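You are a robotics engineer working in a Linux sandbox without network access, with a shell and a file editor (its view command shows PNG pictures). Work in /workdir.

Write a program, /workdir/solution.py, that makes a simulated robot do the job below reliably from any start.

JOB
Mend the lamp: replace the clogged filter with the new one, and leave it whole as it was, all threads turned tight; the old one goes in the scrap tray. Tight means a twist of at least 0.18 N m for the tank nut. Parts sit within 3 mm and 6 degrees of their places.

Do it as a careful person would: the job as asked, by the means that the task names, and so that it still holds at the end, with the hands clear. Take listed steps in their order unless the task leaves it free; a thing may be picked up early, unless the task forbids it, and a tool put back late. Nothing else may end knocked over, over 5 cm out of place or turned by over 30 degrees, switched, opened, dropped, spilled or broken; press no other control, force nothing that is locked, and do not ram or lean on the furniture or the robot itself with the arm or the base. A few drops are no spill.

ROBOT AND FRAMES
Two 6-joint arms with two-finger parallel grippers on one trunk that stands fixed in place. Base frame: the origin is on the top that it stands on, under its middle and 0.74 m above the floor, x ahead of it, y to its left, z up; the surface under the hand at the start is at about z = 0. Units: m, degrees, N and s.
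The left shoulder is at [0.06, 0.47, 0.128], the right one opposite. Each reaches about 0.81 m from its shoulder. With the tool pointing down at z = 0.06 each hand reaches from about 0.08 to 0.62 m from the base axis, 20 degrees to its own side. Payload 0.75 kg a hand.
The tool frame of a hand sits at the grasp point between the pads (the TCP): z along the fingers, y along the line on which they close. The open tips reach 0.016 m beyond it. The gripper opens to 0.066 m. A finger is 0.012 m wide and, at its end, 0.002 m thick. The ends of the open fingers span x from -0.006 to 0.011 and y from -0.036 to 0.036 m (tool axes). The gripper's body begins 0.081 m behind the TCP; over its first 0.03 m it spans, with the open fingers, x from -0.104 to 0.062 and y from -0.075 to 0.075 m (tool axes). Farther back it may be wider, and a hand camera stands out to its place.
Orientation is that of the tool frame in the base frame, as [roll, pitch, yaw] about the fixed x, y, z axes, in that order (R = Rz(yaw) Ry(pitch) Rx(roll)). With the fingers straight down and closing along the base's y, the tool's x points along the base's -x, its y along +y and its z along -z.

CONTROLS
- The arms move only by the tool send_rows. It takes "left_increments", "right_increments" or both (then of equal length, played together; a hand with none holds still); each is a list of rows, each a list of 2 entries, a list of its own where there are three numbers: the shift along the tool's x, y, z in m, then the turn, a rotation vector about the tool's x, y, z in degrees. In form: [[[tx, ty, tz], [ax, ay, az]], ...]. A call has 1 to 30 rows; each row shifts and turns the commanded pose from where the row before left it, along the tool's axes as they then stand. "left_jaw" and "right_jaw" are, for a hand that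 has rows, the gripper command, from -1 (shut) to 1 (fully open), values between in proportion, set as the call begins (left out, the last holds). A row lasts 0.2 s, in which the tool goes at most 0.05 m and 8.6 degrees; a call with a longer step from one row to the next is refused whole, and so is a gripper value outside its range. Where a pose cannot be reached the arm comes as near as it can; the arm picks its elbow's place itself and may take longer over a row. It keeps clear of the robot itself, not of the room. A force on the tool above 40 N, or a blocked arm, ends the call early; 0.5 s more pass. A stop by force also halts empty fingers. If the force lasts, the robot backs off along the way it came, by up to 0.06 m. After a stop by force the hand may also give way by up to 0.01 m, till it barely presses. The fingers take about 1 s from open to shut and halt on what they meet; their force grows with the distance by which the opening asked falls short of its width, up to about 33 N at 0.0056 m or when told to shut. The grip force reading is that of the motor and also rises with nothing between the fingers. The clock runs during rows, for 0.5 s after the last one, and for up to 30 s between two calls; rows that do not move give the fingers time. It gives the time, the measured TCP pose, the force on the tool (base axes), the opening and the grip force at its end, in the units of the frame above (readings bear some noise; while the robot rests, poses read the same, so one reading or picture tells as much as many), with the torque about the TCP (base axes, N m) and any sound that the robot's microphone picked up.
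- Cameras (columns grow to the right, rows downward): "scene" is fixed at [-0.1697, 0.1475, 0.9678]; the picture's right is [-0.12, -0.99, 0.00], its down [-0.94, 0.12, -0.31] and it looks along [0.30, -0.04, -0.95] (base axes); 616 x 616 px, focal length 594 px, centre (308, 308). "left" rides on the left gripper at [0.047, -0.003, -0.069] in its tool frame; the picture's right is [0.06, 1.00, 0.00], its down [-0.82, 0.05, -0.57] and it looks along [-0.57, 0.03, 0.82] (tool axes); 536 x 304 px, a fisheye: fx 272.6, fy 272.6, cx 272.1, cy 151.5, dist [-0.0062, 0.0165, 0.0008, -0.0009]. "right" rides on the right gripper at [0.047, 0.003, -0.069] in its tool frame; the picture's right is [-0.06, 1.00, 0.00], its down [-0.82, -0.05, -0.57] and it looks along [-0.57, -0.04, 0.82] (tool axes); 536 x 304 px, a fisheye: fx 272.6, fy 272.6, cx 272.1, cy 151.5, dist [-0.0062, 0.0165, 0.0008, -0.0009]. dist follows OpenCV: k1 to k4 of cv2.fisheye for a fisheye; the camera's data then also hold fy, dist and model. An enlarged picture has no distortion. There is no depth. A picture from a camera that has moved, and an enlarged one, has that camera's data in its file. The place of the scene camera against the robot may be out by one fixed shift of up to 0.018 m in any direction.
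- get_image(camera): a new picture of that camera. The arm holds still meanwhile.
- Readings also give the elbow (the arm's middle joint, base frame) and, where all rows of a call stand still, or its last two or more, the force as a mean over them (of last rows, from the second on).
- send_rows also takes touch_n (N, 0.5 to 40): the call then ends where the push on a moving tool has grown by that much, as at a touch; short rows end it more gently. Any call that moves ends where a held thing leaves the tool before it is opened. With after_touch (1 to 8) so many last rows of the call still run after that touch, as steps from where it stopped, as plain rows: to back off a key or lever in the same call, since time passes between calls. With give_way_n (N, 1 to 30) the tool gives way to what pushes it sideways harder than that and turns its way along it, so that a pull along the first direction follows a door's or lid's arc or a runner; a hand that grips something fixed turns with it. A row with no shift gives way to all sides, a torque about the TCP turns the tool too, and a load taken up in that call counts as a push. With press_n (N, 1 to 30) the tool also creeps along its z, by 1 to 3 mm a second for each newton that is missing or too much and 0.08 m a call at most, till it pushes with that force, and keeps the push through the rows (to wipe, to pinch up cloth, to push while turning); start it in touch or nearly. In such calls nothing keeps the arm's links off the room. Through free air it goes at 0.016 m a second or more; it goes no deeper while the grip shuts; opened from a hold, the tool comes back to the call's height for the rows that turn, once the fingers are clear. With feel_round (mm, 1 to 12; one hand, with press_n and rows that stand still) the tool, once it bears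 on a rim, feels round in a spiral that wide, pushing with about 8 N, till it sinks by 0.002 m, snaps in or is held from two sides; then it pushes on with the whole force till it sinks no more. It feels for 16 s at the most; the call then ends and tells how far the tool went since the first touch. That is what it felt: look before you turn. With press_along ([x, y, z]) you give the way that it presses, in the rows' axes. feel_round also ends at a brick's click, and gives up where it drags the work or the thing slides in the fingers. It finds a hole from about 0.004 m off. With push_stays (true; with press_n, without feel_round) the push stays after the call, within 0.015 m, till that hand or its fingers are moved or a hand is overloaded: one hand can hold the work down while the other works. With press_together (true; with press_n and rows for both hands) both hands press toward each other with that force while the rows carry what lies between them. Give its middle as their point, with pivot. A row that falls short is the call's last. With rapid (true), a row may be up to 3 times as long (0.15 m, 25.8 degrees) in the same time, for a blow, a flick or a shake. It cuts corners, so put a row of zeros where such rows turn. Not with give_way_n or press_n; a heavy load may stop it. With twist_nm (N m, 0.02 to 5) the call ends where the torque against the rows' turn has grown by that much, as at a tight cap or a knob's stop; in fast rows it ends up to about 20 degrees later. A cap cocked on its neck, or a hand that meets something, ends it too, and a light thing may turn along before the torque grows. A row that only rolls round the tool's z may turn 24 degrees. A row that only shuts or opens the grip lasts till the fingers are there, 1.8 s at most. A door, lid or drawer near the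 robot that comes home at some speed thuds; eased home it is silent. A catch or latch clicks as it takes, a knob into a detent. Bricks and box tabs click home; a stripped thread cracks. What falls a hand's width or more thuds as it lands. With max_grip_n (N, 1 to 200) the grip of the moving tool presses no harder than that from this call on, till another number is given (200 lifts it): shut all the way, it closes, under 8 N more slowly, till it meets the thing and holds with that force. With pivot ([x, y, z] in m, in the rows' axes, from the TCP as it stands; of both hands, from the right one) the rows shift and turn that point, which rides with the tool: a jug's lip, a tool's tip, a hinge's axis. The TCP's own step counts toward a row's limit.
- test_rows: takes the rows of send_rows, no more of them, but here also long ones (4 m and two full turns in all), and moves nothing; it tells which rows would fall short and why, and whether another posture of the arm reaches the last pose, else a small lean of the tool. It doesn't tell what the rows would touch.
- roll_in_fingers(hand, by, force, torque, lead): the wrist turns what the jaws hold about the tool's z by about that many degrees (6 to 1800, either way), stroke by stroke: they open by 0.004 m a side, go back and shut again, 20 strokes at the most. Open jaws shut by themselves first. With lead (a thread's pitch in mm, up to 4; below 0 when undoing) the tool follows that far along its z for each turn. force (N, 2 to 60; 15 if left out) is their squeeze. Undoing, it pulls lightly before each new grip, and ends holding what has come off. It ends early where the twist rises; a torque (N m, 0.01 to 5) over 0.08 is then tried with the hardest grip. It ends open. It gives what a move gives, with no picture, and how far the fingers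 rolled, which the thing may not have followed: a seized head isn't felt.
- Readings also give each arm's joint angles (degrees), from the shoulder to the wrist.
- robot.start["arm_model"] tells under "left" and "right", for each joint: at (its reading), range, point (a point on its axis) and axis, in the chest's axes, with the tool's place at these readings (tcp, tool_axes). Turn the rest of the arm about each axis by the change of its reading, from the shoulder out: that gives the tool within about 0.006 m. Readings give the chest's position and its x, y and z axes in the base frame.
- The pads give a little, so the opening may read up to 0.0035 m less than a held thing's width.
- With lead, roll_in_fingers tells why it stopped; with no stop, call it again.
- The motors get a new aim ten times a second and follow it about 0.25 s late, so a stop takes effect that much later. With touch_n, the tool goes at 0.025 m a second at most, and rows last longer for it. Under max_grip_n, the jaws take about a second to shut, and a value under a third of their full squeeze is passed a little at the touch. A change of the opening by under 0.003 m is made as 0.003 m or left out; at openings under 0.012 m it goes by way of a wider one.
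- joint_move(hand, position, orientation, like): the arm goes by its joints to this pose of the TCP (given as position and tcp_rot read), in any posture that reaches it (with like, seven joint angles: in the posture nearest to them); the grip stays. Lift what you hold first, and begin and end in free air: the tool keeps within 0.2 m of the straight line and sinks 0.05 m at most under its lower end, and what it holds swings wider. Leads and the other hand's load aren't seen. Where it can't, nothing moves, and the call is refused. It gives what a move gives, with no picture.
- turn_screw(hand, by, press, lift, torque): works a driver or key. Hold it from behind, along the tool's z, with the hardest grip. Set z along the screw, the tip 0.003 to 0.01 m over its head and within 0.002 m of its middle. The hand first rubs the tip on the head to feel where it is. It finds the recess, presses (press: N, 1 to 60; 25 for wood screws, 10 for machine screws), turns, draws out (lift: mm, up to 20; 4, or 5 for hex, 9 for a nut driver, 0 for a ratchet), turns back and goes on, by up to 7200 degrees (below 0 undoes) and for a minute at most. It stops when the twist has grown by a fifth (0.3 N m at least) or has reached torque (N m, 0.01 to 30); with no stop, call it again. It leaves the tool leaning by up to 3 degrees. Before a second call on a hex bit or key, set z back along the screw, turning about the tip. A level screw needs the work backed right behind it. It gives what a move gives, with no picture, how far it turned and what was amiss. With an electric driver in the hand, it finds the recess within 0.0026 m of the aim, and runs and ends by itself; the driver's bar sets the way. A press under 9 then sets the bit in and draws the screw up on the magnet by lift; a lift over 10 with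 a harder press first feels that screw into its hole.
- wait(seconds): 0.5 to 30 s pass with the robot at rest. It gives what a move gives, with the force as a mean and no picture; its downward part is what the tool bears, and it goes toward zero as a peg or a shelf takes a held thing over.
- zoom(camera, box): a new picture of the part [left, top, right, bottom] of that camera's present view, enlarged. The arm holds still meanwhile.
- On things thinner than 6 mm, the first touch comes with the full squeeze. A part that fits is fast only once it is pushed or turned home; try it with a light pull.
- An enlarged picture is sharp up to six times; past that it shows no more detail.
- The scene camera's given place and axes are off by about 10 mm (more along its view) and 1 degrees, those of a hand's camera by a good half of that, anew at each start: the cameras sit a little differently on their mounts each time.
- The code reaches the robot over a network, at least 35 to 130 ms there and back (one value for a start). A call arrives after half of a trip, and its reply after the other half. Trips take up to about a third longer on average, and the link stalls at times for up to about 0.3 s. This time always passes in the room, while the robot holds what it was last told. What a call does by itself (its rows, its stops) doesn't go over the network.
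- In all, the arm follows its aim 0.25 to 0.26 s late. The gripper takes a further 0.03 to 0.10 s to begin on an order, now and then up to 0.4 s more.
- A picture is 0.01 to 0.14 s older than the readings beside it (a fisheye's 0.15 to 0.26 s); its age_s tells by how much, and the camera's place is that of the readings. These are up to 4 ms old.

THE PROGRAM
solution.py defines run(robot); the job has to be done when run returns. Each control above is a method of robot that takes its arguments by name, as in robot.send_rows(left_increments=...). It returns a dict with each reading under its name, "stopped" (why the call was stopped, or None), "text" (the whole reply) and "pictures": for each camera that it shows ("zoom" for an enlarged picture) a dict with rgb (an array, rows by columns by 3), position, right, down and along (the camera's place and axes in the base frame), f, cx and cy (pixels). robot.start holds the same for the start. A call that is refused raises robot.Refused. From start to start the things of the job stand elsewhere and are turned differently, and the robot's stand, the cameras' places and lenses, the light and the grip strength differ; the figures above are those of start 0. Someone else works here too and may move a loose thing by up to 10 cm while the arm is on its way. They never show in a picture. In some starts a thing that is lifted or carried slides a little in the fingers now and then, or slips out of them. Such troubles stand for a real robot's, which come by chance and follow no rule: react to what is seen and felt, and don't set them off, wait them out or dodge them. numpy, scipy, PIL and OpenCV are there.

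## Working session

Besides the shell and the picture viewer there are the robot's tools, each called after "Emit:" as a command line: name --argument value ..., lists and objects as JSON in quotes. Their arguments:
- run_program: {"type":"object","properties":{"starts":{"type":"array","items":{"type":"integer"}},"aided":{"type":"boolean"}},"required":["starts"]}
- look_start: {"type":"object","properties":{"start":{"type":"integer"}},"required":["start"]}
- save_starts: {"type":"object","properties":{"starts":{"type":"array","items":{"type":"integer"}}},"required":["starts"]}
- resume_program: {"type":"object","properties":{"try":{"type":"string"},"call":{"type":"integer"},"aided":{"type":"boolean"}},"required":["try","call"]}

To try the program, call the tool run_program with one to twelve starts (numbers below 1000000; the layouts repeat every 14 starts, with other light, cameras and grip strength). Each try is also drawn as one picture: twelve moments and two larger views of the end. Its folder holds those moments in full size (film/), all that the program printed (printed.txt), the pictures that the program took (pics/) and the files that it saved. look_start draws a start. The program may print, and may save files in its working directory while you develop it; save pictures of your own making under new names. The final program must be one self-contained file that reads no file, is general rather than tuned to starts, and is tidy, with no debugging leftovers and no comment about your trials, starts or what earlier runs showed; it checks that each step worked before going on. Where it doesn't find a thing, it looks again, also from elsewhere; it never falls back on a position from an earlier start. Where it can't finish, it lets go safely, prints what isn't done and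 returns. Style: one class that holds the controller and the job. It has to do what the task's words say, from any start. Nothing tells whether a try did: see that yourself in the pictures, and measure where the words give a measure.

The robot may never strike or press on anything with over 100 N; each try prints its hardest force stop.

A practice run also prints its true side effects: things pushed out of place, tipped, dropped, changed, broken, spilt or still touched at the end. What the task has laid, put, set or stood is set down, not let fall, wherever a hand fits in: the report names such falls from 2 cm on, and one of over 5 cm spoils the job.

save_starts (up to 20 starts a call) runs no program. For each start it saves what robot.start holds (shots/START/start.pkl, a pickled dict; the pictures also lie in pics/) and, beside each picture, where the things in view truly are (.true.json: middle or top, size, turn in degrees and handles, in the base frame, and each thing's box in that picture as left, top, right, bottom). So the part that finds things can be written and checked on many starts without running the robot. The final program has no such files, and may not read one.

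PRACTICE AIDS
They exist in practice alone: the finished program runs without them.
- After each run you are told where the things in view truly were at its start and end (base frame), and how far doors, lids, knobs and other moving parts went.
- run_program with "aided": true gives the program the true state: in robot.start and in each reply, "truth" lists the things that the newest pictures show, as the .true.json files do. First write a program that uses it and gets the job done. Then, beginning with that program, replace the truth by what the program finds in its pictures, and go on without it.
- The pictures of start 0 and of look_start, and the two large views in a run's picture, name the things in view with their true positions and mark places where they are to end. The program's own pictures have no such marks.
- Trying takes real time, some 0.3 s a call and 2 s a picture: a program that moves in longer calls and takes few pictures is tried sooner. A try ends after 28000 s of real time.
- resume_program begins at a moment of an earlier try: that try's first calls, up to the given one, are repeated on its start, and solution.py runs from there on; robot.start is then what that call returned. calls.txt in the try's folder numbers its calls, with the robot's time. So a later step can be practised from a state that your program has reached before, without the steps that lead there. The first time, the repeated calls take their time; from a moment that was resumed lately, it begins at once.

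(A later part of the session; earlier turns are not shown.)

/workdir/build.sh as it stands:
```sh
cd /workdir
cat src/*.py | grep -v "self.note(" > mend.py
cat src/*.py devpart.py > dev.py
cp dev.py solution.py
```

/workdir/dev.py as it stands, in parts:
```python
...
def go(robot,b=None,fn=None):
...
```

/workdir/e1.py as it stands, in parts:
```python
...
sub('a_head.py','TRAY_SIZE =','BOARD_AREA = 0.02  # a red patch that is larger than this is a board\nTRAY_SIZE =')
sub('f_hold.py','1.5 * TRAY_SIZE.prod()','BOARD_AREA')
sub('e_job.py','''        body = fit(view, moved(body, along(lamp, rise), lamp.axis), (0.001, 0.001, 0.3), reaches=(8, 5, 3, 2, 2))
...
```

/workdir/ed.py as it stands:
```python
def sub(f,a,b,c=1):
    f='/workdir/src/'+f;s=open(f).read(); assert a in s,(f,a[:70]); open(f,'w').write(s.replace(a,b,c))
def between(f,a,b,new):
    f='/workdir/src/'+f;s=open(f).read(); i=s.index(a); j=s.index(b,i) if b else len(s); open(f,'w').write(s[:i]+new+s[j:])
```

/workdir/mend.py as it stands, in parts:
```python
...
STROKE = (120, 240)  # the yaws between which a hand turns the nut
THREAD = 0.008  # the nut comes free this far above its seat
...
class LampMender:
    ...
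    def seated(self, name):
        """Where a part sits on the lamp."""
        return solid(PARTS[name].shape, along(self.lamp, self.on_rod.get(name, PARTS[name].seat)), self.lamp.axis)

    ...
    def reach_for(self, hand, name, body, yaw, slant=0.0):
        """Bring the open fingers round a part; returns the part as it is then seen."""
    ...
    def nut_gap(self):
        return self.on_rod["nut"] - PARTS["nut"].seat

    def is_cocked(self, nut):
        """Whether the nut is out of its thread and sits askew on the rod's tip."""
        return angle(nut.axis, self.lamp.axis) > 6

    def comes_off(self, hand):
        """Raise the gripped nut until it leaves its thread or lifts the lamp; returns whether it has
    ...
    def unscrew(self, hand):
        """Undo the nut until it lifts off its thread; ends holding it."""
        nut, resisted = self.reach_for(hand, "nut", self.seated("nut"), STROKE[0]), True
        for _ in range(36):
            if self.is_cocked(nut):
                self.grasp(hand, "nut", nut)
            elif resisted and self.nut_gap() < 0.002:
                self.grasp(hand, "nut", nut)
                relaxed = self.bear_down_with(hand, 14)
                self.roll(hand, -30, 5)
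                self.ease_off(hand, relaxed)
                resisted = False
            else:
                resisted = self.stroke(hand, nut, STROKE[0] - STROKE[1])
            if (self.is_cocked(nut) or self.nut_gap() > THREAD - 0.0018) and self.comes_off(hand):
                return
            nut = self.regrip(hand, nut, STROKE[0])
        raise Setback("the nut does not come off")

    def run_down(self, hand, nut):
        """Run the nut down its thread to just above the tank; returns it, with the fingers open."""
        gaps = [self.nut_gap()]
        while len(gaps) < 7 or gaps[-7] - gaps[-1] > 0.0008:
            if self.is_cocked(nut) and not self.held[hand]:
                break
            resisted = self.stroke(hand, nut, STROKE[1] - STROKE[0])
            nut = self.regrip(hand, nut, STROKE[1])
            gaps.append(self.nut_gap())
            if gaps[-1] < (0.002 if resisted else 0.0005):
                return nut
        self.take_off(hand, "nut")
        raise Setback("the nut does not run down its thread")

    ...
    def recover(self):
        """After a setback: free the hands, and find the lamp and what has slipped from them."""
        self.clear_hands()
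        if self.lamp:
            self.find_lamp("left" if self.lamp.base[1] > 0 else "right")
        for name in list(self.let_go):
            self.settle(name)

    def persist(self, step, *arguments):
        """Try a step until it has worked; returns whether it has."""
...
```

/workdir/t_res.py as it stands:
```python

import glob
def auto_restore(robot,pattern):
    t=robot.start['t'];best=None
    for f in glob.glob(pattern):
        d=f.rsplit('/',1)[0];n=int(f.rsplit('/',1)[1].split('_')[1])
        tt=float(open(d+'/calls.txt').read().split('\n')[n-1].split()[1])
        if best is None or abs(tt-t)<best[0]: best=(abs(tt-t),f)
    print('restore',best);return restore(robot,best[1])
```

```bash
cd /workdir && ls runs/062_start201 | grep snap; grep -n "stroke\|Setback\|DONE\|  M " runs/062_start201/log.txt | cut -c1-150 | head -64
```

```text
snap_1005_ilter_on.pkl
snap_1085_cup_back.pkl
snap_1174_ank_back.pkl
snap_1182_s_it_was.pkl
snap_1493_on_tight.pkl
snap_1563_s_it_was.pkl
snap_40_the_lamp.pkl
snap_454_recover.pkl
snap_49_w_filter.pkl
snap_622__nut_off.pkl
snap_676_tank_off.pkl
snap_742__cup_off.pkl
snap_855_rap_tray.pkl
6:40 DONE find the lamp 
9:49 DONE find the new filter 
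23:87 stroke r p [160.  -67.2 138.6] F [ 0.3  3.8 13.1] Tz -0.05 w 27.0 g 33 116.45 -0.05 
32:104 stroke r p [160.2 -67.1 141.2] F [-0.4 -0.1 10.9] Tz -0.12 w 27.0 g 32 116.93 -0.12 
45:127 stroke r p [160.3 -66.9 141.4] F [1.9 5.1 8.3] Tz -0.03 w 27.0 g 33 117.38 -0.05 
48:135 stroke r p [160.1 -66.8 141.1] F [0.7 3.8 6.9] Tz 0.02 w 27.0 g 33 117.84 -0.01 
51:143 stroke r p [159.6 -67.3 141.7] F [-0.5 -3.7  7. ] Tz -0.03 w 27.0 g 33 118.27 -0.04 
56:154 stroke r p [159.9 -67.3 141.6] F [-0.6 -1.5  5.3] Tz -0.07 w 27.0 g 33 118.68 -0.07 
63:168 stroke r p [159.6 -67.  141.2] F [-0.5  1.2  8.4] Tz -0.02 w 27.0 g 33 119.09 -0.03 
68:179 stroke r p [159.2 -67.3 143.5] F [0.5 0.3 7.9] Tz -0.07 w 27.0 g 33 119.43 -0.08 
73:190 stroke r p [159.4 -67.2 144.8] F [ 0.4 -0.5  7.3] Tz -0.05 w 27.0 g 33 119.85 -0.06 
76:198 stroke r p [159.1 -67.5 145. ] F [0.9 3.2 8.6] Tz -0.06 w 27.0 g 33 121.02 -0.06 
79:206 stroke r p [159.7 -67.2 145.6] F [-1.9  0.8  8.1] Tz -0.05 w 27.0 g 32 120.88 -0.05 
84:217 stroke r p [159.  -67.8 145.6] F [1.2 5.5 8.4] Tz -0.01 w 27.0 g 33 121.19 -0.03 
87:225 stroke r p [158.6 -67.6 145.4] F [1.7 1.2 7.8] Tz -0.04 w 27.0 g 33 121.66 -0.05 
90:233 stroke r p [158.7 -67.7 145.1] F [0.9 4.  7. ] Tz -0.07 w 27.0 g 32 122.04 -0.09 
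93:241 stroke r p [158.1 -68.1 145.4] F [0.4 2.3 7.9] Tz -0.06 w 26.7 g 32 122.39 -0.08 
100:255 stroke r p [157.8 -68.7 145.6] F [ 0.7  1.7 10.7] Tz -0.08 w 26.4 g 33 122.87 -0.07 
105:266 stroke r p [158.1 -68.2 146. ] F [0.3 3.7 9.6] Tz -0.03 w 26.4 g 33 123.35 -0.03 
110:277 stroke r p [157.8 -69.1 145.9] F [1.1 3.9 9.1] Tz -0.07 w 26.1 g 33 123.73 -0.06 
115:288 stroke r p [157.6 -68.4 147. ] F [-1.4 -1.2  8.8] Tz -0.05 w 26.1 g 33 124.12 -0.05 
120:299 stroke r p [157.5 -68.8 147.5] F [ 0.7 -0.9  9.5] Tz -0.06 w 26.1 g 33 124.15 -0.05 
123:307 stroke r p [157.6 -68.1 148.4] F [-0.6  1.4 10.9] Tz -0.04 w 26.1 g 33 124.07 -0.04 
126:315 stroke r p [157.6 -68.3 148.4] F [ 0.2 -0.3  9.3] Tz -0.05 w 26.1 g 33 124.08 -0.04 
131:326 stroke r p [158.4 -68.4 148.4] F [-1.6 -6.1  7.2] Tz -0.01 w 26.1 g 33 124.09 -0.01 
136:337 stroke r p [158.1 -68.7 148.3] F [2.3 6.3 9.7] Tz -0.01 w 26.1 g 33 124.08 -0.02 
143:351 stroke r p [157.3 -68.9 145.8] F [ 1.1  0.5 10.7] Tz -0.02 w 26.1 g 33 123.99 -0.02 
146:359 stroke r p [157.3 -69.  145.3] F [ 0.5  5.  12. ] Tz -0.08 w 26.1 g 33 124.04 -0.08 
155:376 stroke r p [157.4 -68.6 146.5] F [-2.3 -5.   5.3] Tz -0.01 w 26.1 g 33 124.0 -0.0 
160:387 stroke r p [157.2 -69.3 147.2] F [-0.3 -0.8  9. ] Tz -0.03 w 26.1 g 33 123.98 -0.02 
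165:398 stroke r p [157.5 -68.9 148.5] F [-1.9 -7.9  3.6] Tz -0.04 w 26.1 g 33 123.99 -0.03 
168:406 stroke r p [157.4 -69.1 148.6] F [ 0.4 -2.7  9.3] Tz -0.06 w 26.1 g 33 124.05 -0.06 
173:417 stroke r p [157.6 -68.7 148.2] F [ 0.2  2.  10.1] Tz -0.02 w 26.1 g 33 123.98 -0.02 
176:425 stroke r p [157.5 -68.7 148.2] F [ 0.7 -1.5  8.2] Tz -0.01 w 26.1 g 33 124.1 -0.0 
179:433 stroke r p [157.6 -68.9 148.4] F [-1.2 -5.5  6. ] Tz -0.08 w 26.4 g 34 124.1 -0.07 
182:441 stroke r p [157.6 -68.8 148.3] F [-2.2 -7.8  4.4] Tz -0.05 w 26.1 g 33 124.11 -0.04 
185:449 stroke r p [157.4 -68.8 148.2] F [-0.9 -1.8  8.4] Tz 0.01 w 26.1 g 34 124.11 0.01 
188:Setback: the nut does not come off.
199:486 stroke r p [157.8 -69.3 148.2] F [ 0.5  6.  11.4] Tz 0.00 w 26.1 g 33 124.11 0.0 
204:497 stroke r p [158.1 -69.1 146.1] F [ 1.4  5.9 11.2] Tz -0.07 w 26.1 g 33 124.15 -0.08 
213:514 stroke r p [158.2 -68.9 146.5] F [ 1.6  5.7 11.1] Tz -0.04 w 26.1 g 33 124.15 -0.05 
216:522 stroke r p [158.1 -68.5 147.1] F [-1.  -0.5  7.4] Tz -0.08 w 26.1 g 33 124.06 -0.08 
225:539 stroke r p [158.  -69.3 147. ] F [-0.7 -1.5  4.4] Tz -0.06 w 26.1 g 32 124.06 -0.05 
232:553 stroke r p [158.  -69.2 146.8] F [-0.2  1.4 11. ] Tz -0.01 w 26.1 g 33 124.0 -0.02 
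237:564 stroke r p [158.1 -69.  146.7] F [-0.8  1.3  5.3] Tz -0.02 w 26.4 g 34 124.13 -0.02 
244:578 stroke r p [157.4 -69.4 147. ] F [-0.6 -0.9  4.8] Tz -0.04 w 26.1 g 33 124.04 -0.03 
247:586 stroke r p [157.7 -69.3 146.8] F [-1.8 -1.6  4.1] Tz -0.03 w 26.4 g 33 124.18 -0.03 
252:597 stroke r p [157.3 -69.8 147.1] F [0.6 1.3 8.6] Tz -0.06 w 26.4 g 33 124.2 -0.07 
257:602   M [  0.1   0.  125.4] [ 0.5 -0. ] [-0.1 -0.  -0.1] Fz 1 
261:606   M [ -0.5  -1.5 130.1] [0.8 0.6] [-0.  -0.1 -0. ] Fz -5 
265:608   M [ -0.6  -1.5 130.1] [0.9 0.6] [ 0.   0.  -0.1] Fz -5 
269:612   M [ -0.4  -1.1 148.8] [ 0.1 -0.1] [ 0. -0. -0.] Fz -8 
274:622 DONE take the nut off 
283:648   M [-0.  0. 40.] [-0.1 -0.2] [ 0.1 -0.2 -0.1] Fz 7 
285:651   M [-0.1 -0.2 55.5] [0.1 0. ] [-0.5 -0.2 -0.4] Fz -10 
287:654   M [-0.2 -0.3 73.6] [ 0.1 -0. ] [ 0.  -0.2 -0.6] Fz -9 
289:657   M [ 0.  -1.2 91.1] [-0.2  0.3] [-0.1 -0.2 -0.5] Fz -9 
291:660   M [ -0.3  -0.7 109.1] [0.4 0.3] [ 0.  -0.  -0.6] Fz -9 
293:663   M [  0.4  -0.7 128. ] [-0.2  0.2] [-0.  -0.2 -0.6] Fz -8 
295:666   M [  0.3  -0.4 146.9] [-0.  -0.3] [-0.2 -0.2 -0.7] Fz -9 
300:676 DONE take the tank off 
318:712   M [-0.  -0.3 55.9] [-0.   0.1] [-0.  -0.  -0.1] Fz 3 
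322:716   M [-0.1 -0.8 74.1] [-0.   0.2] [-0.  -0.1 -0.1] Fz -8 
326:720   M [-0.1 -0.7 92.9] [-0.  -0.1] [0.  0.  0.2] Fz -8 
```

```bash
cd /workdir && grep -n "^THREAD\|THREAD *=" src/*.py && python3 - <<'E'
from ed import *
sub('f_hold.py','''        nut, resisted = self.reach_for(hand, "nut", self.seated("nut"), STROKE[0]), True
        for _ in range(36):''','''        nut, resisted, gaps = self.reach_for(hand, "nut", self.seated("nut"), STROKE[0]), True, []
        for _ in range(36):''')
sub('f_hold.py','''            if (self.is_cocked(nut) or self.nut_gap() > THREAD - 0.0018) and self.comes_off(hand):
                return
''','''            gaps.append(self.nut_gap())
            rises_no_more = len(gaps) > 3 and THREAD / 2 < gaps[-1] < gaps[-4] + 0.0005
            if (self.is_cocked(nut) or rises_no_more or gaps[-1] > THREAD - 0.0018) and self.comes_off(hand):
                return
''')
E
sh build.sh; python3 lint.py; diff mend.py mend_v5.py
for d in runs/058_start* runs/062_start*; do echo -n "$d "; awk '/DONE take the nut off/{print last, n, m; exit} / stroke /{last=$(NF-1)" "$(NF); n++} /  M /{m++}' $d/log.txt; done
```

```text
src/a_head.py:91:THREAD = 0.008  # the nut comes free this far above its seat
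undefined set()
undefined attrs set()
unused set()
long []
1687c1687
<         nut, resisted, gaps = self.reach_for(hand, "nut", self.seated("nut"), STROKE[0]), True, []
---
>         nut, resisted = self.reach_for(hand, "nut", self.seated("nut"), STROKE[0]), True
1699,1701c1699
<             gaps.append(self.nut_gap())
<             rises_no_more = len(gaps) > 3 and THREAD / 2 < gaps[-1] < gaps[-4] + 0.0005
<             if (self.is_cocked(nut) or rises_no_more or gaps[-1] > THREAD - 0.0018) and self.comes_off(hand):
---
>             if (self.is_cocked(nut) or self.nut_gap() > THREAD - 0.0018) and self.comes_off(hand):
runs/058_start182 124.29 -0.07 18 4
runs/058_start183 124.59 -0.06 19 4
runs/058_start184 124.59 -0.0 19 4
runs/058_start185 124.49 -0.01 19 4
runs/058_start186 124.24 0.01 21 4
runs/058_start187 124.34 -0.07 19 4
runs/058_start188 124.46 -0.06 19 4
runs/058_start189 124.43 -0.09 18 4
runs/058_start190 124.48 -0.02 19 4
runs/058_start191 124.21 -0.04 18 4
runs/058_start192 runs/058_start193 124.38 -0.0 18 4
runs/062_start194 124.61 -0.05 18 5
runs/062_start195 124.25 -0.05 18 4
runs/062_start196 124.32 -0.1 18 4
runs/062_start197 124.27 -0.02 22 4
runs/062_start198 124.51 -0.0 19 4
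runs/062_start199 124.21 -0.04 18 4
runs/062_start200 124.36 -0.01 19 4
runs/062_start201 124.2 -0.07 45 4
runs/062_start202 124.57 -0.02 19 4
runs/062_start203 124.56 0.02 19 4
runs/062_start204 124.45 -0.07 19 4
runs/062_start206 124.56 -0.03 18 4
```

```bash
cd /workdir && sed -n 1,420p mend.py
```

```text
"""Mend the carbide lamp: take it apart, swap its filter and put it together again.

Every part is a solid of revolution whose outline is fitted to enlarged pictures.  The arms are
soft, so each fine move is steered by what the hand cameras see: the working hand's own camera
gives the part's place between the fingers, and the other hand watches the rod from the side.
"""
from contextlib import suppress
from types import SimpleNamespace

import cv2
import numpy as np
from scipy.spatial.transform import Rotation

UP = np.array([0.0, 0.0, 1.0])
SIDE = {"left": 1, "right": -1}
OTHER = {"left": "right", "right": "left"}
JOINTS = [0, 1, 3, 4, 5, 6]
FULL_OPENING = 0.066
TABLE = (-0.12, 0.48, -0.42, 0.42)  # the stretch that is worked on: x from, x to, y from, y to
AFIELD = (-0.12, 0.54, -0.6, 0.6)  # the same, of the stretch that is searched for a part
CELL = 0.002
BOARD_TOP = 0.010
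BOARD_AREA = 0.02  # a red patch that is larger than this is a board
TRAY_SIZE = np.array([0.13, 0.10])
TRAY_FLOOR = 0.004
TRAY_RIM = 0.022
CLEAR = 0.145  # fingertips and what they carry cross the table above this height

# Poses of the left hand for looking round (position, yaw, pitch); the right one mirrors them.
LOOKOUTS = {
    "middle": ((0.12, 0.25, 0.24), 90, 18),
    "board": ((0.05, 0.22, 0.24), 180, -25),
    "ahead": ((0.14, 0.22, 0.24), 180, 15),
    "below": ((0.12, 0.24, 0.24), 180, -5),
    "beside": ((0.12, 0.27, 0.24), 90, -20),
    "outer": ((0.22, 0.33, 0.26), 215, 0),
}


def profile(*corners):
    """Rows of radius, height and whether that rim shows as an edge; given in mm."""
    return np.array([(c[0] / 1000, c[1] / 1000, len(c) == 2) for c in corners], float)


POT = profile((41, 0), (41, 2.8), (35, 7), (35, 16, 0), (35.8, 17.4), (35, 18.9), (35, 30, 0),
              (35.8, 31.5), (35, 33), (35, 40), (32.5, 40), (32.5, 46.5), (31, 48), (4, 48),
              (4, 126.8, 0), (2.8, 128))
TANK = profile((36, 0), (36, 8), (35.5, 9), (35.5, 33), (36.1, 34), (35.5, 35), (35.5, 50),
               (32.9, 55), (15, 60), (15, 77), (14, 78), (4.5, 78))
NUT = profile((13.2, 0), (14, 0.8), (14, 13.2), (13.2, 14), (5.2, 14))
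CUP = profile((22.5, 0), (22.5, 15), (21.5, 16.6), (4.5, 16.6))
FILTER = profile((17.8, 0), (19, 1.1), (19, 20.9), (17.8, 22), (5.7, 22))
ROD_TOP = POT[-1, 1]
REFLECTOR = profile((8.6, 0, 0), (19.3, 5.25, 0), (25.1, 10.5))
REFLECTOR_AT = (0.036, 0.0311)  # out from the tank's axis, and above its base


def part(shape, colour, seat, spread, width, tips, force, entry):
    """seat: height of its base on the lamp; spread: radius of the room it takes; width and force:
    of the grip; tips and entry: how far above its base the fingertips end and its bore begins."""
    return SimpleNamespace(shape=shape, height=shape[-1, 1], colour=colour, seat=seat, spread=spread,
                           width=width, tips=tips, force=force, entry=entry)


PARTS = {
    "nut": part(NUT, "copper", 0.118, 0.014, 0.028, 0.0055, 200, 0.0),
    "tank": part(TANK, "brass", 0.040, 0.052, 0.030, 0.064, 200, 0.033),
    "cup": part(CUP, "steel", 0.056, 0.023, 0.045, 0.004, 12, 0.014),
    "old filter": part(FILTER, "dark", 0.048, 0.019, 0.038, 0.007, 5, 0.0),
    "new filter": part(FILTER, "white", 0.048, 0.019, 0.038, 0.007, 5, 0.0),
}
REVERSIBLE = ("nut", "old filter", "new filter")  # these are the same either way up

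# The silhouette of a finger in the tool frame, from its inner face outward: the outer edge,
# the end and the inner edge.
FINGER = np.array([(13.2, 12.4, -8.8), (8.05, 1.47, 16.2), (8.05, 0.12, 16.2), (-1.67, 0.0, 16.0),
                   (-14.8, 3.8, -19.0)]) / 1000
TIP = 0.016

# Points on the outside of a hand, in the tool frame: fingers, their links, camera and body.
HULL = np.array([(x, y, z) for xs, half, z in (((-0.006, 0.011), 0.038, TIP), ((-0.018, 0.018), 0.055, -0.03),
                                               ((0.035, 0.07), 0.02, -0.06),
                                               ((-0.104, -0.05, 0, 0.062), 0.075, -0.081))
                 for x in xs for y in np.linspace(-half, half, 5)])
TRUNK_RADIUS = 0.03
SHOULDER_RADIUS = 0.075
REAR = -0.09  # no part can lie behind this x
FRONT = 0.29  # the hands stay behind this x where they have the choice

STROKE = (120, 240)  # the yaws between which a hand turns the nut
THREAD = 0.008  # the nut comes free this far above its seat
SNUG = 0.08  # the twist (N m) that tells that the nut has met the tank
TIGHT = 0.24  # the least twist that is accepted, with a margin for the reading's noise
SLANT = 38  # how far (degrees) a hand can lean with its fingertips near the table
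ATTEMPTS = 6


class Setback(Exception):
    """A step went wrong in a way that another attempt may mend."""


# ---------------------------------------------------------------------------------- geometry

def unit(v):
    return v / (np.linalg.norm(v, axis=-1, keepdims=True) + 1e-15)


def rot(vector):
    return Rotation.from_rotvec(vector).as_matrix()


def rotvec(matrix):
    return Rotation.from_matrix(matrix).as_rotvec()


def swing(a, b):
    """The shortest rotation that takes direction a to direction b."""
    normal = np.cross(a, b)
    return rot(unit(normal) * np.arctan2(np.linalg.norm(normal), a @ b))


def angle(a, b):
    return np.degrees(np.arctan2(np.linalg.norm(np.cross(a, b)), a @ b))


def wrap(degrees):
    return (degrees + 180) % 360 - 180


def pointing_down(yaw, pitch=0.0):
    """Tool axes with the fingers down and x heading to yaw; pitch swings them away from x."""
    x = np.array([np.cos(np.radians(yaw)), np.sin(np.radians(yaw)), 0.0])
    return np.column_stack([x, np.cross(-UP, x), -UP]) @ rot([0, -np.radians(pitch), 0])


def yaw_of(axes):
    """The heading of the tool's x, in degrees from 0 to 360."""
    return np.degrees(np.arctan2(axes[0, 1], -axes[1, 1])) % 360


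def solid(shape, base, axis=UP, squash=np.eye(3), score=0.0):
    """A solid of revolution that stands on the point base; squash is its deformation in a grip."""
    return SimpleNamespace(shape=shape, base=np.array(base, float), axis=np.array(axis, float),
                           squash=squash, score=score)


def moved(body, base, axis=None, score=0.0):
    return solid(body.shape, base, body.axis if axis is None else axis, body.squash, score)


def frame_of(body):
    """The map from the solid's own coordinates to the base axes."""
    return body.squash @ swing(UP, body.axis)


def along(body, height):
    return body.base + body.axis * height


def middle_of(body):
    return along(body, body.shape[-1, 1] / 2)


def lies(body):
    return angle(body.axis, UP) > 55


def flipped(body):
    return moved(body, along(body, body.shape[-1, 1]), -body.axis, body.score)


def lowest(body):
    """The height of the solid's lowest point."""
    return body.base[2] + np.min(body.shape[:, 1] * body.axis[2] - body.shape[:, 0] * np.linalg.norm(body.axis[:2]))


def resting(shape, place, tilt=0.0, heading=0.0):
    """A solid that leans so far towards this heading, with its middle over a place on the ground."""
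    body = solid(shape, place, rot(UP * np.radians(heading)) @ rot([0, np.radians(tilt), 0]) @ UP)
    return moved(body, 2 * body.base - np.r_[middle_of(body)[:2], lowest(body)])


def toppled(shape):
    """The tilts and headings at which a solid is looked for lying: on its side, and the tank also
    on its shoulder and neck."""
    tilts, step = ((90, 129), 15) if np.array_equal(shape, TANK) else ((90,), 20)
    return [(tilt, heading) for tilt in tilts for heading in range(0, 360, step)]


def stack(heights, without=None):
    """The shape of the pot with parts on its rod, given by name with their heights, lowest first."""
    shape = POT[:-2]
    for name, height in heights.items():
        if name != without:
            piece = PARTS[name].shape + [0, height, 0]
            below = POT[:10] if name == "tank" else shape[shape[:, 1] <= height + 1e-9]
            if below[-1, 1] < height - 1e-9:
                below = np.vstack([below, (below[-1, 0], height, 0)])
            shape = np.vstack([below, piece])
    return shape if shape[-1, 1] > POT[-2, 1] else np.vstack([shape, (POT[-2, 0], shape[-1, 1], 0), POT[-2:]])


def arm_chain(model, chest):
    """The six moving joints of an arm, from the robot's own model."""
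    return SimpleNamespace(
        rest=np.radians(np.array(model["at"])[JOINTS]),
        points=np.array(model["point"])[JOINTS] + chest,
        axes=unit(np.array(model["axis"], float)[JOINTS]),
        limits=np.radians(np.array(model["range"])[JOINTS]),
        tcp=np.array(model["tcp"]) + chest,
        tool=Rotation.from_matrix(np.array(model["tool_axes"]).T).as_matrix())


def forward(chain, q):
    """Tool position, tool axes and Jacobian at joint angles q."""
    turn, shift, axes, points = np.eye(3), np.zeros(3), [], []
    for point, axis, step in zip(chain.points, chain.axes, rot(chain.axes * (q - chain.rest)[:, None])):
        axes.append(turn @ axis)
        points.append(turn @ point + shift)
        shift = shift + turn @ (point - step @ point)
        turn = turn @ step
    tcp, axes = turn @ chain.tcp + shift, np.array(axes)
    return tcp, turn @ chain.tool, np.vstack([np.cross(axes, tcp - np.array(points)).T, axes.T])


def inverse(chain, position, axes, q):
    """Joint angles near q that give this tool pose, or None where there are none."""
    for _ in range(40):
        at, turn, jacobian = forward(chain, q)
        error = np.r_[position - at, rotvec(axes @ turn.T)]
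        if np.abs(error).max() < 1e-6:
            return q
        step = np.linalg.solve(jacobian.T @ jacobian + 1e-6 * np.eye(6), jacobian.T @ error)
        q = q + step * min(1, 0.3 / np.abs(step).max())
    return None


def joint_lag(chain, q, direction):
    """How far each joint rests from its command after moving in the given direction."""
    tcp, axes, _ = forward(chain, q)
    extra = np.linalg.norm((tcp - 0.2 * axes[:, 2] - chain.points[1])[:2]) - 0.26
    rising = [-0.15, -0.25 + 1.75 * extra, -0.15, -0.15, -0.15, -0.2]
    falling = [0.15, 1.6 + 4.5 * extra, 0.4, 0.15, 0.25, 0.2]
    return np.radians(np.where(direction > 0, rising, falling))


def rows_between(start, goal):
    """Rows for send_rows that lead from one pose to another."""
    (p0, axes), (p1, end) = start, goal
    turn = rotvec(axes.T @ end)
    count = int(max(np.linalg.norm(p1 - p0) / 0.045, np.degrees(np.linalg.norm(turn)) / 8)) + 1
    rows = []
    for _ in range(count):
        rows.append([(axes.T @ (p1 - p0) / count).tolist(), np.degrees(turn / count).tolist()])
        axes = axes @ rot(turn / count)
    return rows


# ------------------------------------------------------------------------------------ vision

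def make_view(picture):
    """A picture with its camera; the square root of the levels evens out the grain."""
    rgb = np.asarray(picture["rgb"])
    axes = np.array([picture["right"], picture["down"], picture["along"]], float)
    return SimpleNamespace(
        rgb=rgb, image=np.sqrt(rgb.astype(np.float32) + 6), eye=np.array(picture["position"], float),
        axes=Rotation.from_matrix(axes).as_matrix(), focal=picture["f"],
        centre=np.array([picture["cx"], picture["cy"]]) - 0.5,
        dist=picture["dist"] if picture.get("model") == "fisheye" else None,
        free=np.ones(rgb.shape[:2], np.uint8), responses={})


def project(view, points):
    local = (points - view.eye) @ view.axes.T
    if view.dist is None:
        return view.centre + view.focal * local[..., :2] / np.maximum(local[..., 2:], 1e-4)
    radius = np.hypot(local[..., 0], local[..., 1]) + 1e-12
    theta = np.arctan2(radius, local[..., 2])
    bent = theta * np.polyval(np.r_[view.dist[::-1], 1], np.minimum(theta, 1.5) ** 2)
    return view.centre + view.focal * (bent / radius)[..., None] * local[..., :2]


def sample(image, pixels):
    """The image's values at pixels of any array shape; zero outside."""
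    flat = np.clip(pixels.reshape(-1, 2), -99, 9999).astype(np.float32)
    grid = np.concatenate([flat, np.zeros((-len(flat) % 1024, 2), np.float32)]).reshape(-1, 1024, 2)
    values = cv2.remap(image, grid, None, cv2.INTER_LINEAR)
    return values.reshape(grid.size // 2, -1)[:len(flat)].reshape(pixels.shape[:-1] + (-1,))


def in_sight(view, points):
    return sample(view.free, project(view, points))[..., 0] > 0


def normals(view, points, tangents):
    """Pixels of points on curves, and the curves' normals in the picture."""
    pixels = project(view, points)
    ahead = unit(project(view, points + 1e-4 * tangents) - pixels)
    return pixels, np.c_[-ahead[:, 1], ahead[:, 0]]


def hides(body, eye, points):
    """Which of the points the body hides from the eye."""
    frame = np.linalg.inv(frame_of(body)).T
    steps = np.r_[0.0006, 0.001, np.arange(0.0015, 0.012, 0.001), np.arange(0.012, 0.16, 0.003)]
    ray = (points[:, None] + unit(eye - points)[:, None] * steps[:, None] - body.base) @ frame
    heights = body.shape[:, 1] + np.arange(len(body.shape)) * 1e-8
    wall = np.interp(ray[..., 2], heights, body.shape[:, 0], 0, 0)
    return (np.hypot(ray[..., 0], ray[..., 1]) < wall - 2e-5).any(1)


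def outline(body, eye, spacing, others=()):
    """Points and tangents of the body's rims and silhouette as seen from the eye.  The rims of a
    lying body look like any straight edges, so its silhouette is given more points."""
    frame = frame_of(body)
    local = np.linalg.solve(frame, eye - body.base)
    points, tangents = [], []
    for radius, height, shows in body.shape:
        if shows:
            count = int(np.clip(2 * np.pi * radius / spacing, 12, 160))
            phi = (np.arange(count) + 0.5) * 2 * np.pi / count
            points.append(np.c_[radius * np.cos(phi), radius * np.sin(phi), np.full(count, height)])
            tangents.append(np.c_[-np.sin(phi), np.cos(phi), np.zeros(count)])
    distance, bearing = np.hypot(local[0], local[1]) + 1e-9, np.arctan2(local[1], local[0])
    for (r0, z0, _), (r1, z1, _) in zip(body.shape, body.shape[1:]):
        cosine = (r0 + (r1 - r0) / max(z1 - z0, 1e-9) * (local[2] - z0)) / distance
        if z1 - z0 < 0.002 or abs(cosine) >= 1:
            continue
        seen = (z1 - z0) * np.sqrt(1 - cosine ** 2) * distance / np.linalg.norm(local - z0 * UP)
        count = int(max(2, (6 if lies(body) else 1.5) * seen / spacing))
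        for phi in (bearing + np.arccos(cosine), bearing - np.arccos(cosine)):
            out = np.array([np.cos(phi), np.sin(phi), 0])
            low, high = r0 * out + z0 * UP, r1 * out + z1 * UP
            points.append(low + ((np.arange(count) + 0.5) / count)[:, None] * (high - low))
            tangents.append(np.tile(unit(high - low), (count, 1)))
    points, tangents = np.vstack(points) @ frame.T + body.base, np.vstack(tangents) @ frame.T
    for cover in (body, *others):
        keep = ~hides(cover, eye, points)
        points, tangents = points[keep], tangents[keep]
    return points, tangents


def peak(values, index):
    """The offset from index of a parabola's top through each row's neighbouring values."""
    rows = np.arange(len(values))
    left, top, right = (values[rows, index + k] for k in (-1, 0, 1))
    return np.clip(0.5 * (left - right) / np.minimum(left - 2 * top + right, -1e-9), -0.5, 0.5)


def find_edges(view, pixels, across, reach):
    """The distance from each pixel to the best edge within reach, and how clear that edge is."""
    steps = np.arange(-reach - 4, reach + 5)
    sideways = np.c_[across[:, 1], -across[:, 0]][:, None, None] * np.arange(-2, 3)[:, None]
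    scan = np.clip(pixels[:, None, None] + across[:, None, None] * steps[:, None, None] + sideways,
                   0, np.array(view.free.shape[::-1]) - 1)
    level = sample(view.image, scan).mean(2)
    slope = np.linalg.norm(2 * (level[:, 3:-1] - level[:, 1:-3]) + level[:, 4:] - level[:, :-4], axis=2) / 8
    inner, steps = slope[:, 1:-1], steps[3:-3]
    crest = (inner >= slope[:, :-2]) & (inner >= slope[:, 2:])
    best = np.argmax(crest * np.sqrt(inner) * np.exp(-0.5 * (steps / (0.6 * reach)) ** 2), 1)
    strength = inner[np.arange(len(best)), best] / max(np.percentile(slope, 30), 1e-3)
    return steps[best] + peak(slope, best + 1), np.clip((strength - 2.5) / 3, 0, 1)


def fit(view, guess, spread, others=(), reaches=(14, 9, 6, 4, 3, 2, 2)):
    """Move the solid onto the picture's edges.  spread: how far the guess may be off sideways,
    in height (m) and in tilt (degrees).  The score is the share of the outline that was met."""
    prior = 1 / np.array([spread[0], spread[0], spread[1], *np.radians([spread[2]] * 2)]) ** 2
    body = guess
    for reach in reaches:
        spacing = 6 * np.linalg.norm(view.eye - along(body, body.shape[:, 1].mean())) / view.focal
        points, tangents = outline(body, view.eye, spacing, others)
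        keep = in_sight(view, points) if len(points) else []
        if np.sum(keep) < 25:
            return moved(guess, guess.base)
        points, tilts = points[keep], swing(UP, body.axis)[:, :2]
        pixels, across = normals(view, points, tangents[keep])
        offset, clarity = find_edges(view, pixels, across, reach)
        shifts = np.stack([((project(view, points + 1e-5 * e) - pixels) * across).sum(1) / 1e-5
                           for e in np.eye(3)], 1)
        jacobian = np.c_[shifts, np.cross(points - body.base, shifts) @ tilts]
        pull = prior * np.r_[guess.base - body.base, np.cross(body.axis, guess.axis) @ tilts]
        step = np.zeros(5)
        for scale in (reach, reach / 2, reach / 3, reach / 3):
            weight = clarity / (1 + ((offset - jacobian @ step) / scale) ** 2) ** 2 / 4
            information = jacobian.T @ (jacobian * weight[:, None]) + np.diag(prior)
            step = np.linalg.solve(information, jacobian.T @ (weight * offset) + pull)
        score = np.mean(clarity * np.exp(-0.5 * (offset - jacobian @ step) ** 2))
        body = moved(body, body.base + step[:3], rot(tilts @ step[3:]) @ body.axis, float(score))
    return body


def edge_directions(view, blur):
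    """Each pixel's edge direction as a doubled angle, of length near one on a clear edge."""
    if blur not in view.responses:
        smooth = cv2.GaussianBlur(view.image, (0, 0), blur)
        gx, gy = cv2.Sobel(smooth, -1, 1, 0) / 8, cv2.Sobel(smooth, -1, 0, 1) / 8
        xx, yy, xy = (gx * gx).sum(2), (gy * gy).sum(2), (gx * gy).sum(2)
        weight = view.free / (xx + yy + (0.35 / blur) ** 2)
        view.responses[blur] = np.dstack([(xx - yy) * weight, 2 * xy * weight]).astype(np.float32)
    return view.responses[blur]


def match(view, points, tangents, shifts, blur):
    """How well curves agree with the picture's edges under each of the shifts."""
    if not len(points):
        return np.zeros(len(shifts))
    pick = np.linspace(0, len(points) - 1, min(120, len(points))).astype(int)
    _, n = normals(view, points[pick], tangents[pick])
    doubled = np.c_[n[:, 0] ** 2 - n[:, 1] ** 2, 2 * n[:, 0] * n[:, 1]]
    seen = sample(edge_directions(view, blur), project(view, points[pick] + shifts[:, None]))
    return (seen * doubled).sum(2).mean(1)


def locate(view, guess, spread, others=()):
    """Search around the guess, then fit from the best few places."""
    middle = along(guess, guess.shape[:, 1].mean())
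    pixel = np.linalg.norm(middle - view.eye) / view.focal
    span = 2 * spread[0]
    step = max(span / 16, 2 * pixel)
```

```bash
cd /workdir && grep -n "def mend" -A48 mend.py && cat > t_main.py <<'E'
def run(robot):
    b=auto_restore(robot,'/workdir/runs/062_start201/snap_*_recover.pkl')
    def f():
        b.recover()
        print('Setback? result',b.persist(b.remove,'nut') if hasattr(b,'remove') else None, b.n)
    go(robot,b,f)
E
grep -n "    def " mend.py | sed -n 60,140p
```

```text
1934:    def mend(self):
1935-        steps = [("find the lamp", self.survey),
1936-                 ("find the new filter", self.find_part, "left", "new filter"),
1937-                 ("take the nut off", self.put_aside, "nut"),
1938-                 ("take the tank off", self.put_aside, "tank"),
1939-                 ("take the cup off", self.put_aside, "cup"),
1940-                 ("lay the clogged filter in the scrap tray", self.scrap, "old filter"),
1941-                 ("put the new filter on", self.put_back, "new filter"),
1942-                 ("put the cup back", self.put_back, "cup"),
1943-                 ("put the tank back", self.put_back, "tank"),
1944-                 ("turn the tank as it was", self.align, "tank"),
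1945-                 ("screw the nut on tight", self.screw_on, "nut"),
1946-                 ("stand the lamp as it was", self.align, "nut")]
1947-        while steps and self.persist(*steps[0][1:]):
1948-            steps.pop(0)
1949-        self.persist(self.clear_hands)
1950-        print("Not done: " + "; ".join(step[0] for step in steps) + "." if steps else "The lamp is mended.")
1951-
1952-
1953-def run(robot):
1954-    LampMender(robot).mend()
1209:    def in_hand(self, hand):
1216:    def grasp(self, hand, name, body):
1225:    def check_hold(self, hand, view=None):
1238:    def release(self, hand):
1243:    def carry_pose(self, hand, base, yaw):
1253:    def room_at(self, hand, pose, ignore):
1257:    def best_yaw(self, hand, pose_at, ignore, wish=180):
1264:    def room_at_rims(self, name, position, axes):
1271:    def best_grip(self, hand, name):
1274:        def merit(grip):
1288:    def pick_up(self, hand, name, grip):
1297:    def best_spot(self, hands, name, grid, usable):
1316:    def free_spot(self, hand, name):
1328:    def shared_spot(self, hand, name):
1347:    def lower(self, hand, position, axes):
1356:    def set_down(self, hand, spot, yaw=None):
1375:    def find_tray(self):
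1388:    def measure_tray(self, hand, known):
1401:    def post(self, watcher, bearing):
1407:    def bearings(self, watcher):
1409:        def merit(bearing):
1414:    def start_watch(self, watcher, bearing):
1424:    def expect(self, height, spread):
1430:    def weigh(self, view, rod, body, across, deep, lean):
1442:    def carried(self, before, after):
1446:    def search_spread(self):
1449:    def glance(self, hand):
1462:    def watch(self, hand, touching):
1485:    def steer(self, hand, height, play=0.0005):
1494:    def reckon(self, hand, before):
1501:    def off_centre(self, hand):
1505:    def tilt(self):
1509:    def centre(self, hand, height, tolerance):
1521:    def thread_on(self, hand, mouth):
1536:    def slide_up(self, hand):
1545:    def slide_down(self, hand, seat):
1560:    def lamp_yaw(self, hand, name, wish=180):
1563:    def take_off(self, hand, name):
1578:    def put_on(self, hand, yaw):
1596:    def measure_heading(self, hand, tank):
1611:    def height_on_rod(self, watcher, name):
1627:    def settle(self, name):
1645:    def stroke(self, hand, nut, degrees):
1655:    def regrip(self, hand, nut, yaw):
1661:    def nut_gap(self):
1664:    def is_cocked(self, nut):
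1668:    def comes_off(self, hand):
1685:    def unscrew(self, hand):
1706:    def run_down(self, hand, nut):
1720:    def tighten(self, hand, nut):
1742:    def gets_to(self, hand, name, point):
1747:    def whereabouts(self, name):
1751:    def choose_hand(self, name, goals):
1760:    def fetch(self, hand, name):
1777:    def is_awkward(self, hand, name):
1781:    def take(self, hand, name):
1789:    def carry(self, hand, name, spot):
1797:    def put_aside(self, name):
1806:    def scrap(self, name):
1818:    def put_back(self, name):
1830:    def adjust(self, hand, name, shift, turn):
1858:    def align(self, name):
1874:    def screw_on(self, name):
1894:    def clear_hands(self):
1914:    def recover(self):
1922:    def persist(self, step, *arguments):
1934:    def mend(self):
```

```bash
cd /workdir && cat > t_main.py <<'E'
def run(robot):
    b=auto_restore(robot,'/workdir/runs/062_start201/snap_*_recover.pkl')
    def f():
        b.recover()
        print('Setback? result',b.persist(b.put_aside,'nut'), b.n)
    go(robot,b,f)
E
cat dev.py t_res.py t_main.py > solution.py; sed -n 1738,1935p mend.py
```

```text
        return np.mean(twists[-2:]) > TIGHT and fingers_clear_of_tank

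    # ---- the steps

    def gets_to(self, hand, name, point):
        """Whether the hand can hold a part upright over this point, low and high."""
        bodies = [solid(PARTS[name].shape, np.r_[point[:2], height]) for height in (CLEAR + 0.005, 0.04)]
        return all(self.reaches(hand, *self.grip_pose(name, body, 180)) for body in bodies)

    def whereabouts(self, name):
        """Where a part is, for each hand."""
        return dict.fromkeys(SIDE, middle_of(self.loose[name])) if name in self.loose else self.stand

    def choose_hand(self, name, goals):
        """The hand that is nearer to a part, unless only the other one gets to its goal.  On the
        lamp, the filters are the left hand's and the other parts the right one's."""
        leftward = "filter" in name if name in self.on_rod else middle_of(self.loose[name])[1] > 0
        first = "left" if leftward else "right"
        if self.gets_to(first, name, goals[first]) or not self.gets_to(OTHER[first], name, goals[OTHER[first]]):
            return first
        return OTHER[first]

    def fetch(self, hand, name):
        """Get a part squarely into this hand.  One that is out of its reach is passed on by the
        other hand, and one that lies or is hemmed in is first stood in the open."""
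        for _ in range(4):
            if name in self.loose:
                self.find_part(hand, name)
            places = self.whereabouts(name)
            taker = hand if self.gets_to(hand, name, places[hand]) else self.choose_hand(name, places)
            if taker != hand:
                self.carry(taker, name, self.shared_spot(taker, name))
            elif name in self.loose and self.is_awkward(hand, name):
                self.carry(hand, name, self.free_spot(hand, name))
            else:
                self.take(hand, name)
                return
        raise Setback(f"the {name} cannot be got hold of")

    def is_awkward(self, hand, name):
        body, _, slant = self.best_grip(hand, name)
        return lies(body) or slant != 0

    def take(self, hand, name):
        if name in self.on_rod:
            self.take_off(hand, name)
            return
        if name == "tank" and name in self.as_found and not lies(self.loose[name]):
            self.turned[name] = self.measure_heading(hand, self.loose[name]) - self.as_found[name].heading
        self.pick_up(hand, name, self.best_grip(hand, name))

    def carry(self, hand, name, spot):
        """Take a part and stand it on this spot."""
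        self.spots[hand, name] = spot
        if name in self.loose:
            self.find_part(hand, name)
        self.take(hand, name)
        self.set_down(hand, spot)

    def put_aside(self, name):
        hand = self.choose_hand(name, self.whereabouts(name))
        if name in self.loose:
            body = self.find_part(hand, name)
            if angle(body.axis, UP) < 8 and np.linalg.norm(body.base - self.stand[hand]) > 0.15:
                return
            hand = self.choose_hand(name, self.whereabouts(name))
        self.carry(hand, name, self.free_spot(hand, name))

    def scrap(self, name):
        tray = self.find_tray()
        hand = self.choose_hand(name, dict.fromkeys(SIDE, tray.middle))
        self.spots[hand, name] = tray.middle
        self.fetch(hand, name)
        tray = self.measure_tray(hand, tray)
        self.set_down(hand, tray.middle, np.degrees(np.arctan2(tray.long[1], tray.long[0])) % 180 + 90)
        tray = self.measure_tray(hand, tray)
        offset = middle_of(self.loose[name]) - tray.middle
        if np.any(np.abs([offset @ tray.long, offset @ np.cross(UP, tray.long)]) > TRAY_SIZE / 2 - 0.02):
            raise Setback(f"the {name} is not in the tray")

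    def put_back(self, name):
        hand = self.choose_hand(name, self.stand)
        self.fetch(hand, name)
        wish = 180 if name == "new filter" else self.held[hand].yaw - wrap(self.turned[name])
        self.put_on(hand, self.lamp_yaw(hand, name, wish))
        self.let_go[name] = hand, self.in_hand(hand)
        self.release(hand)
        self.rise_clear(hand)
        self.settle(name)
        if self.on_rod.get(name) != PARTS[name].seat:
            raise Setback(f"the {name} does not sit on the lamp")

    def adjust(self, hand, name, shift, turn):
        """Lift the tank, or by its tight nut the whole lamp, a little, turn and shift it, and set it down."""
        watcher, turn = OTHER[hand], np.clip(turn, -50, 50)
        self.start_watch(watcher, self.bearings(watcher)[-1])
        body = self.rest if name == "nut" else solid(TANK, along(self.rest, PARTS[name].seat), self.rest.axis)
        goal, beyond = body.base + shift, body.shape[-1, 1] + 0.005
        self.grasp(hand, name, self.reach_for(hand, name, self.seated(name), self.lamp_yaw(hand, name) - turn / 2))
        (position, axes), pivot, spin = self.pose(hand), self.in_hand(hand).base, rot(UP * np.radians(turn))
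        self.move(hand, position + 0.006 * UP, axes, 0.003)
        self.move(hand, pivot + spin @ (position - pivot) + 0.006 * UP, spin @ axes)
        for attempt in range(14):
            body = locate(self.look_at(watcher, [body], 0.02), body, (0.005, 0.005, 2))
            if body.score < 0.25:
                raise Setback("the lamp is not to be seen from the side")
            error, (position, axes) = goal - body.base, self.pose(hand)
            lifted = error[2] < -0.0008
            if np.linalg.norm(error[:2]) > (0.0006 if lifted else 0.001) and attempt < 11:
                step, righting = error + 0.004 * UP, swing(body.axis, self.rest.axis)
                base = position + beyond * axes[:, 2]
                self.nudge(hand, base + step + righting @ (position - base), righting @ axes, 0.0025, beyond)
                body = moved(body, body.base + step, self.rest.axis)
            elif lifted:
                self.sink(hand, 0.001 - error[2])
            else:
                break
        self.release(hand)
        self.rise_clear(hand)

    def align(self, name):
        """Bring the tank, or by its nut the whole lamp, to where it was before that part came off."""
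        for _ in range(6):
            found = self.as_found.get(name)
            if found:
                self.find_lamp(found.hand)
            if name not in self.as_found:
                return
            shift = (found.base - self.stand[found.hand]) * (name == "nut")
            turn = wrap(found.heading - self.measure_heading(found.hand, self.seated("tank")))
            if np.linalg.norm(shift) < 0.0015 and abs(turn) < 2.5:
                return
            self.adjust(found.hand, name, shift, turn)
        if np.linalg.norm(shift) > 0.01 or abs(turn) > 5:
            raise Setback("the lamp does not stay as it is put")

    def screw_on(self, name):
        hand = self.choose_hand(name, self.stand)
        if name in self.on_rod:
            self.find_lamp(hand)
            nut = self.reach_for(hand, name, self.seated(name), STROKE[1])
        else:
            self.fetch(hand, name)
            self.put_on(hand, STROKE[1])
            nut, self.on_rod[name] = self.in_hand(hand), self.misfit[2]
            self.place_lamp(hand, solid(stack(self.on_rod), along(nut, -self.misfit[2])))
        if self.nut_gap() > 0.0005:
            nut = self.run_down(hand, nut)
        for _ in range(8):
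            if self.tighten(hand, nut):
                self.release(hand)
                self.rise_clear(hand)
                return
            nut = self.regrip(hand, nut, STROKE[1])
        raise Setback("the nut is not tight yet")

    def clear_hands(self):
        """Take both hands away, the upper one first, and set down what they carry.  A part that
        has not come off the rod is lowered again and left there."""
        for hand in sorted(SIDE, key=lambda side: -self.pose(side)[0][2]):
            load, position = self.held[hand], self.pose(hand)[0]
            self.command[hand] = self.joints(hand)
            if load and load.name in self.on_rod:
                if position[2] > load.taken_at + 0.002:
                    self.glide(hand, np.r_[position[:2], load.taken_at], None, 0.003, touch_n=8)
                self.release(hand)
            if not self.held[hand]:
                self.set_jaw(hand, FULL_OPENING)
            self.rise_clear(hand)
            self.withdraw(hand)
        for hand, load in self.held.items():
            if load:
                spot = self.spots.pop((hand, load.name), None)
                self.set_down(hand, self.free_spot(hand, load.name) if spot is None else spot)
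                self.withdraw(hand)

    def recover(self):
        """After a setback: free the hands, and find the lamp and what has slipped from them."""
        self.clear_hands()
        if self.lamp:
            self.find_lamp("left" if self.lamp.base[1] > 0 else "right")
        for name in list(self.let_go):
            self.settle(name)

    def persist(self, step, *arguments):
        """Try a step until it has worked; returns whether it has."""
        for attempt in range(ATTEMPTS):
            try:
                if attempt and step != self.clear_hands:
                    self.recover()
                step(*arguments)
                return True
            except (Setback, ValueError, cv2.error, self.robot.Refused) as setback:
                print(f"Setback: {setback}.")
        return False

    def mend(self):
        steps = [("find the lamp", self.survey),
```

Emit:
resume_program --try "062_start201" --call 454

```text
start 201: the program ran to its end; ended at 626 s after 112 calls; force stops 0; side effects: none; picture: runs/063_start201/film.png
truly, at the start (base frame, m): carbide pot middle [0.156, -0.057, 0.064], turned -87.0 degrees; filter middle [0.013, 0.145, 0.021], turned 134.0 degrees; water tank middle [0.151, -0.057, 0.079], turned -87.0 degrees; tank nut middle [0.156, -0.057, 0.125], turned -87.0 degrees; scrap tray top [0.246, 0.193, 0.004], turned -89.0 degrees; carbide lamp leaflet middle [0.328, -0.187, 0.133], turned -88.0 degrees; scrap tray middle [0.246, 0.193, 0.011], turned -89.0 degrees; carbide lamp parts board middle [0.06, -0.242, 0.005], turned -86.0 degrees; carbide lamp parts board middle [0.017, 0.2, 0.005], turned -86.0 degrees
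truly, at the end (base frame, m): carbide pot middle [0.154, -0.059, 0.064], turned -83.0 degrees; filter middle [0.013, 0.145, 0.021], turned 134.0 degrees; water tank middle [0.148, -0.06, 0.079], turned -83.0 degrees; tank nut middle [-0.039, -0.17, 0.017], turned -134.0 degrees; scrap tray top [0.246, 0.193, 0.004], turned -89.0 degrees; carbide lamp parts board middle [0.06, -0.242, 0.005], turned -86.0 degrees; scrap tray middle [0.246, 0.193, 0.011], turned -89.0 degrees; carbide lamp parts board middle [0.017, 0.2, 0.005], turned -86.0 degrees; carbide lamp leaflet middle [0.328, -0.187, 0.133], turned -88.0 degrees
restore (0.0, '/workdir/runs/062_start201/snap_454_recover.pkl')
Setback? result True 566
```

```bash
cd /workdir && grep -c " stroke " runs/063_start201/log.txt; sh build.sh; python3 lint.py; cp mend.py mend_v6.py; cp dev.py dev_v6.py; cp mend.py solution.py; python3 -c "import solution"; grep -n "note\|truth\|open(\|pickle\|print(" solution.py
```

```text
4
undefined set()
undefined attrs set()
unused set()
long []
1931:                print(f"Setback: {setback}.")
1950:        print("Not done: " + "; ".join(step[0] for step in steps) + "." if steps else "The lamp is mended.")
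```

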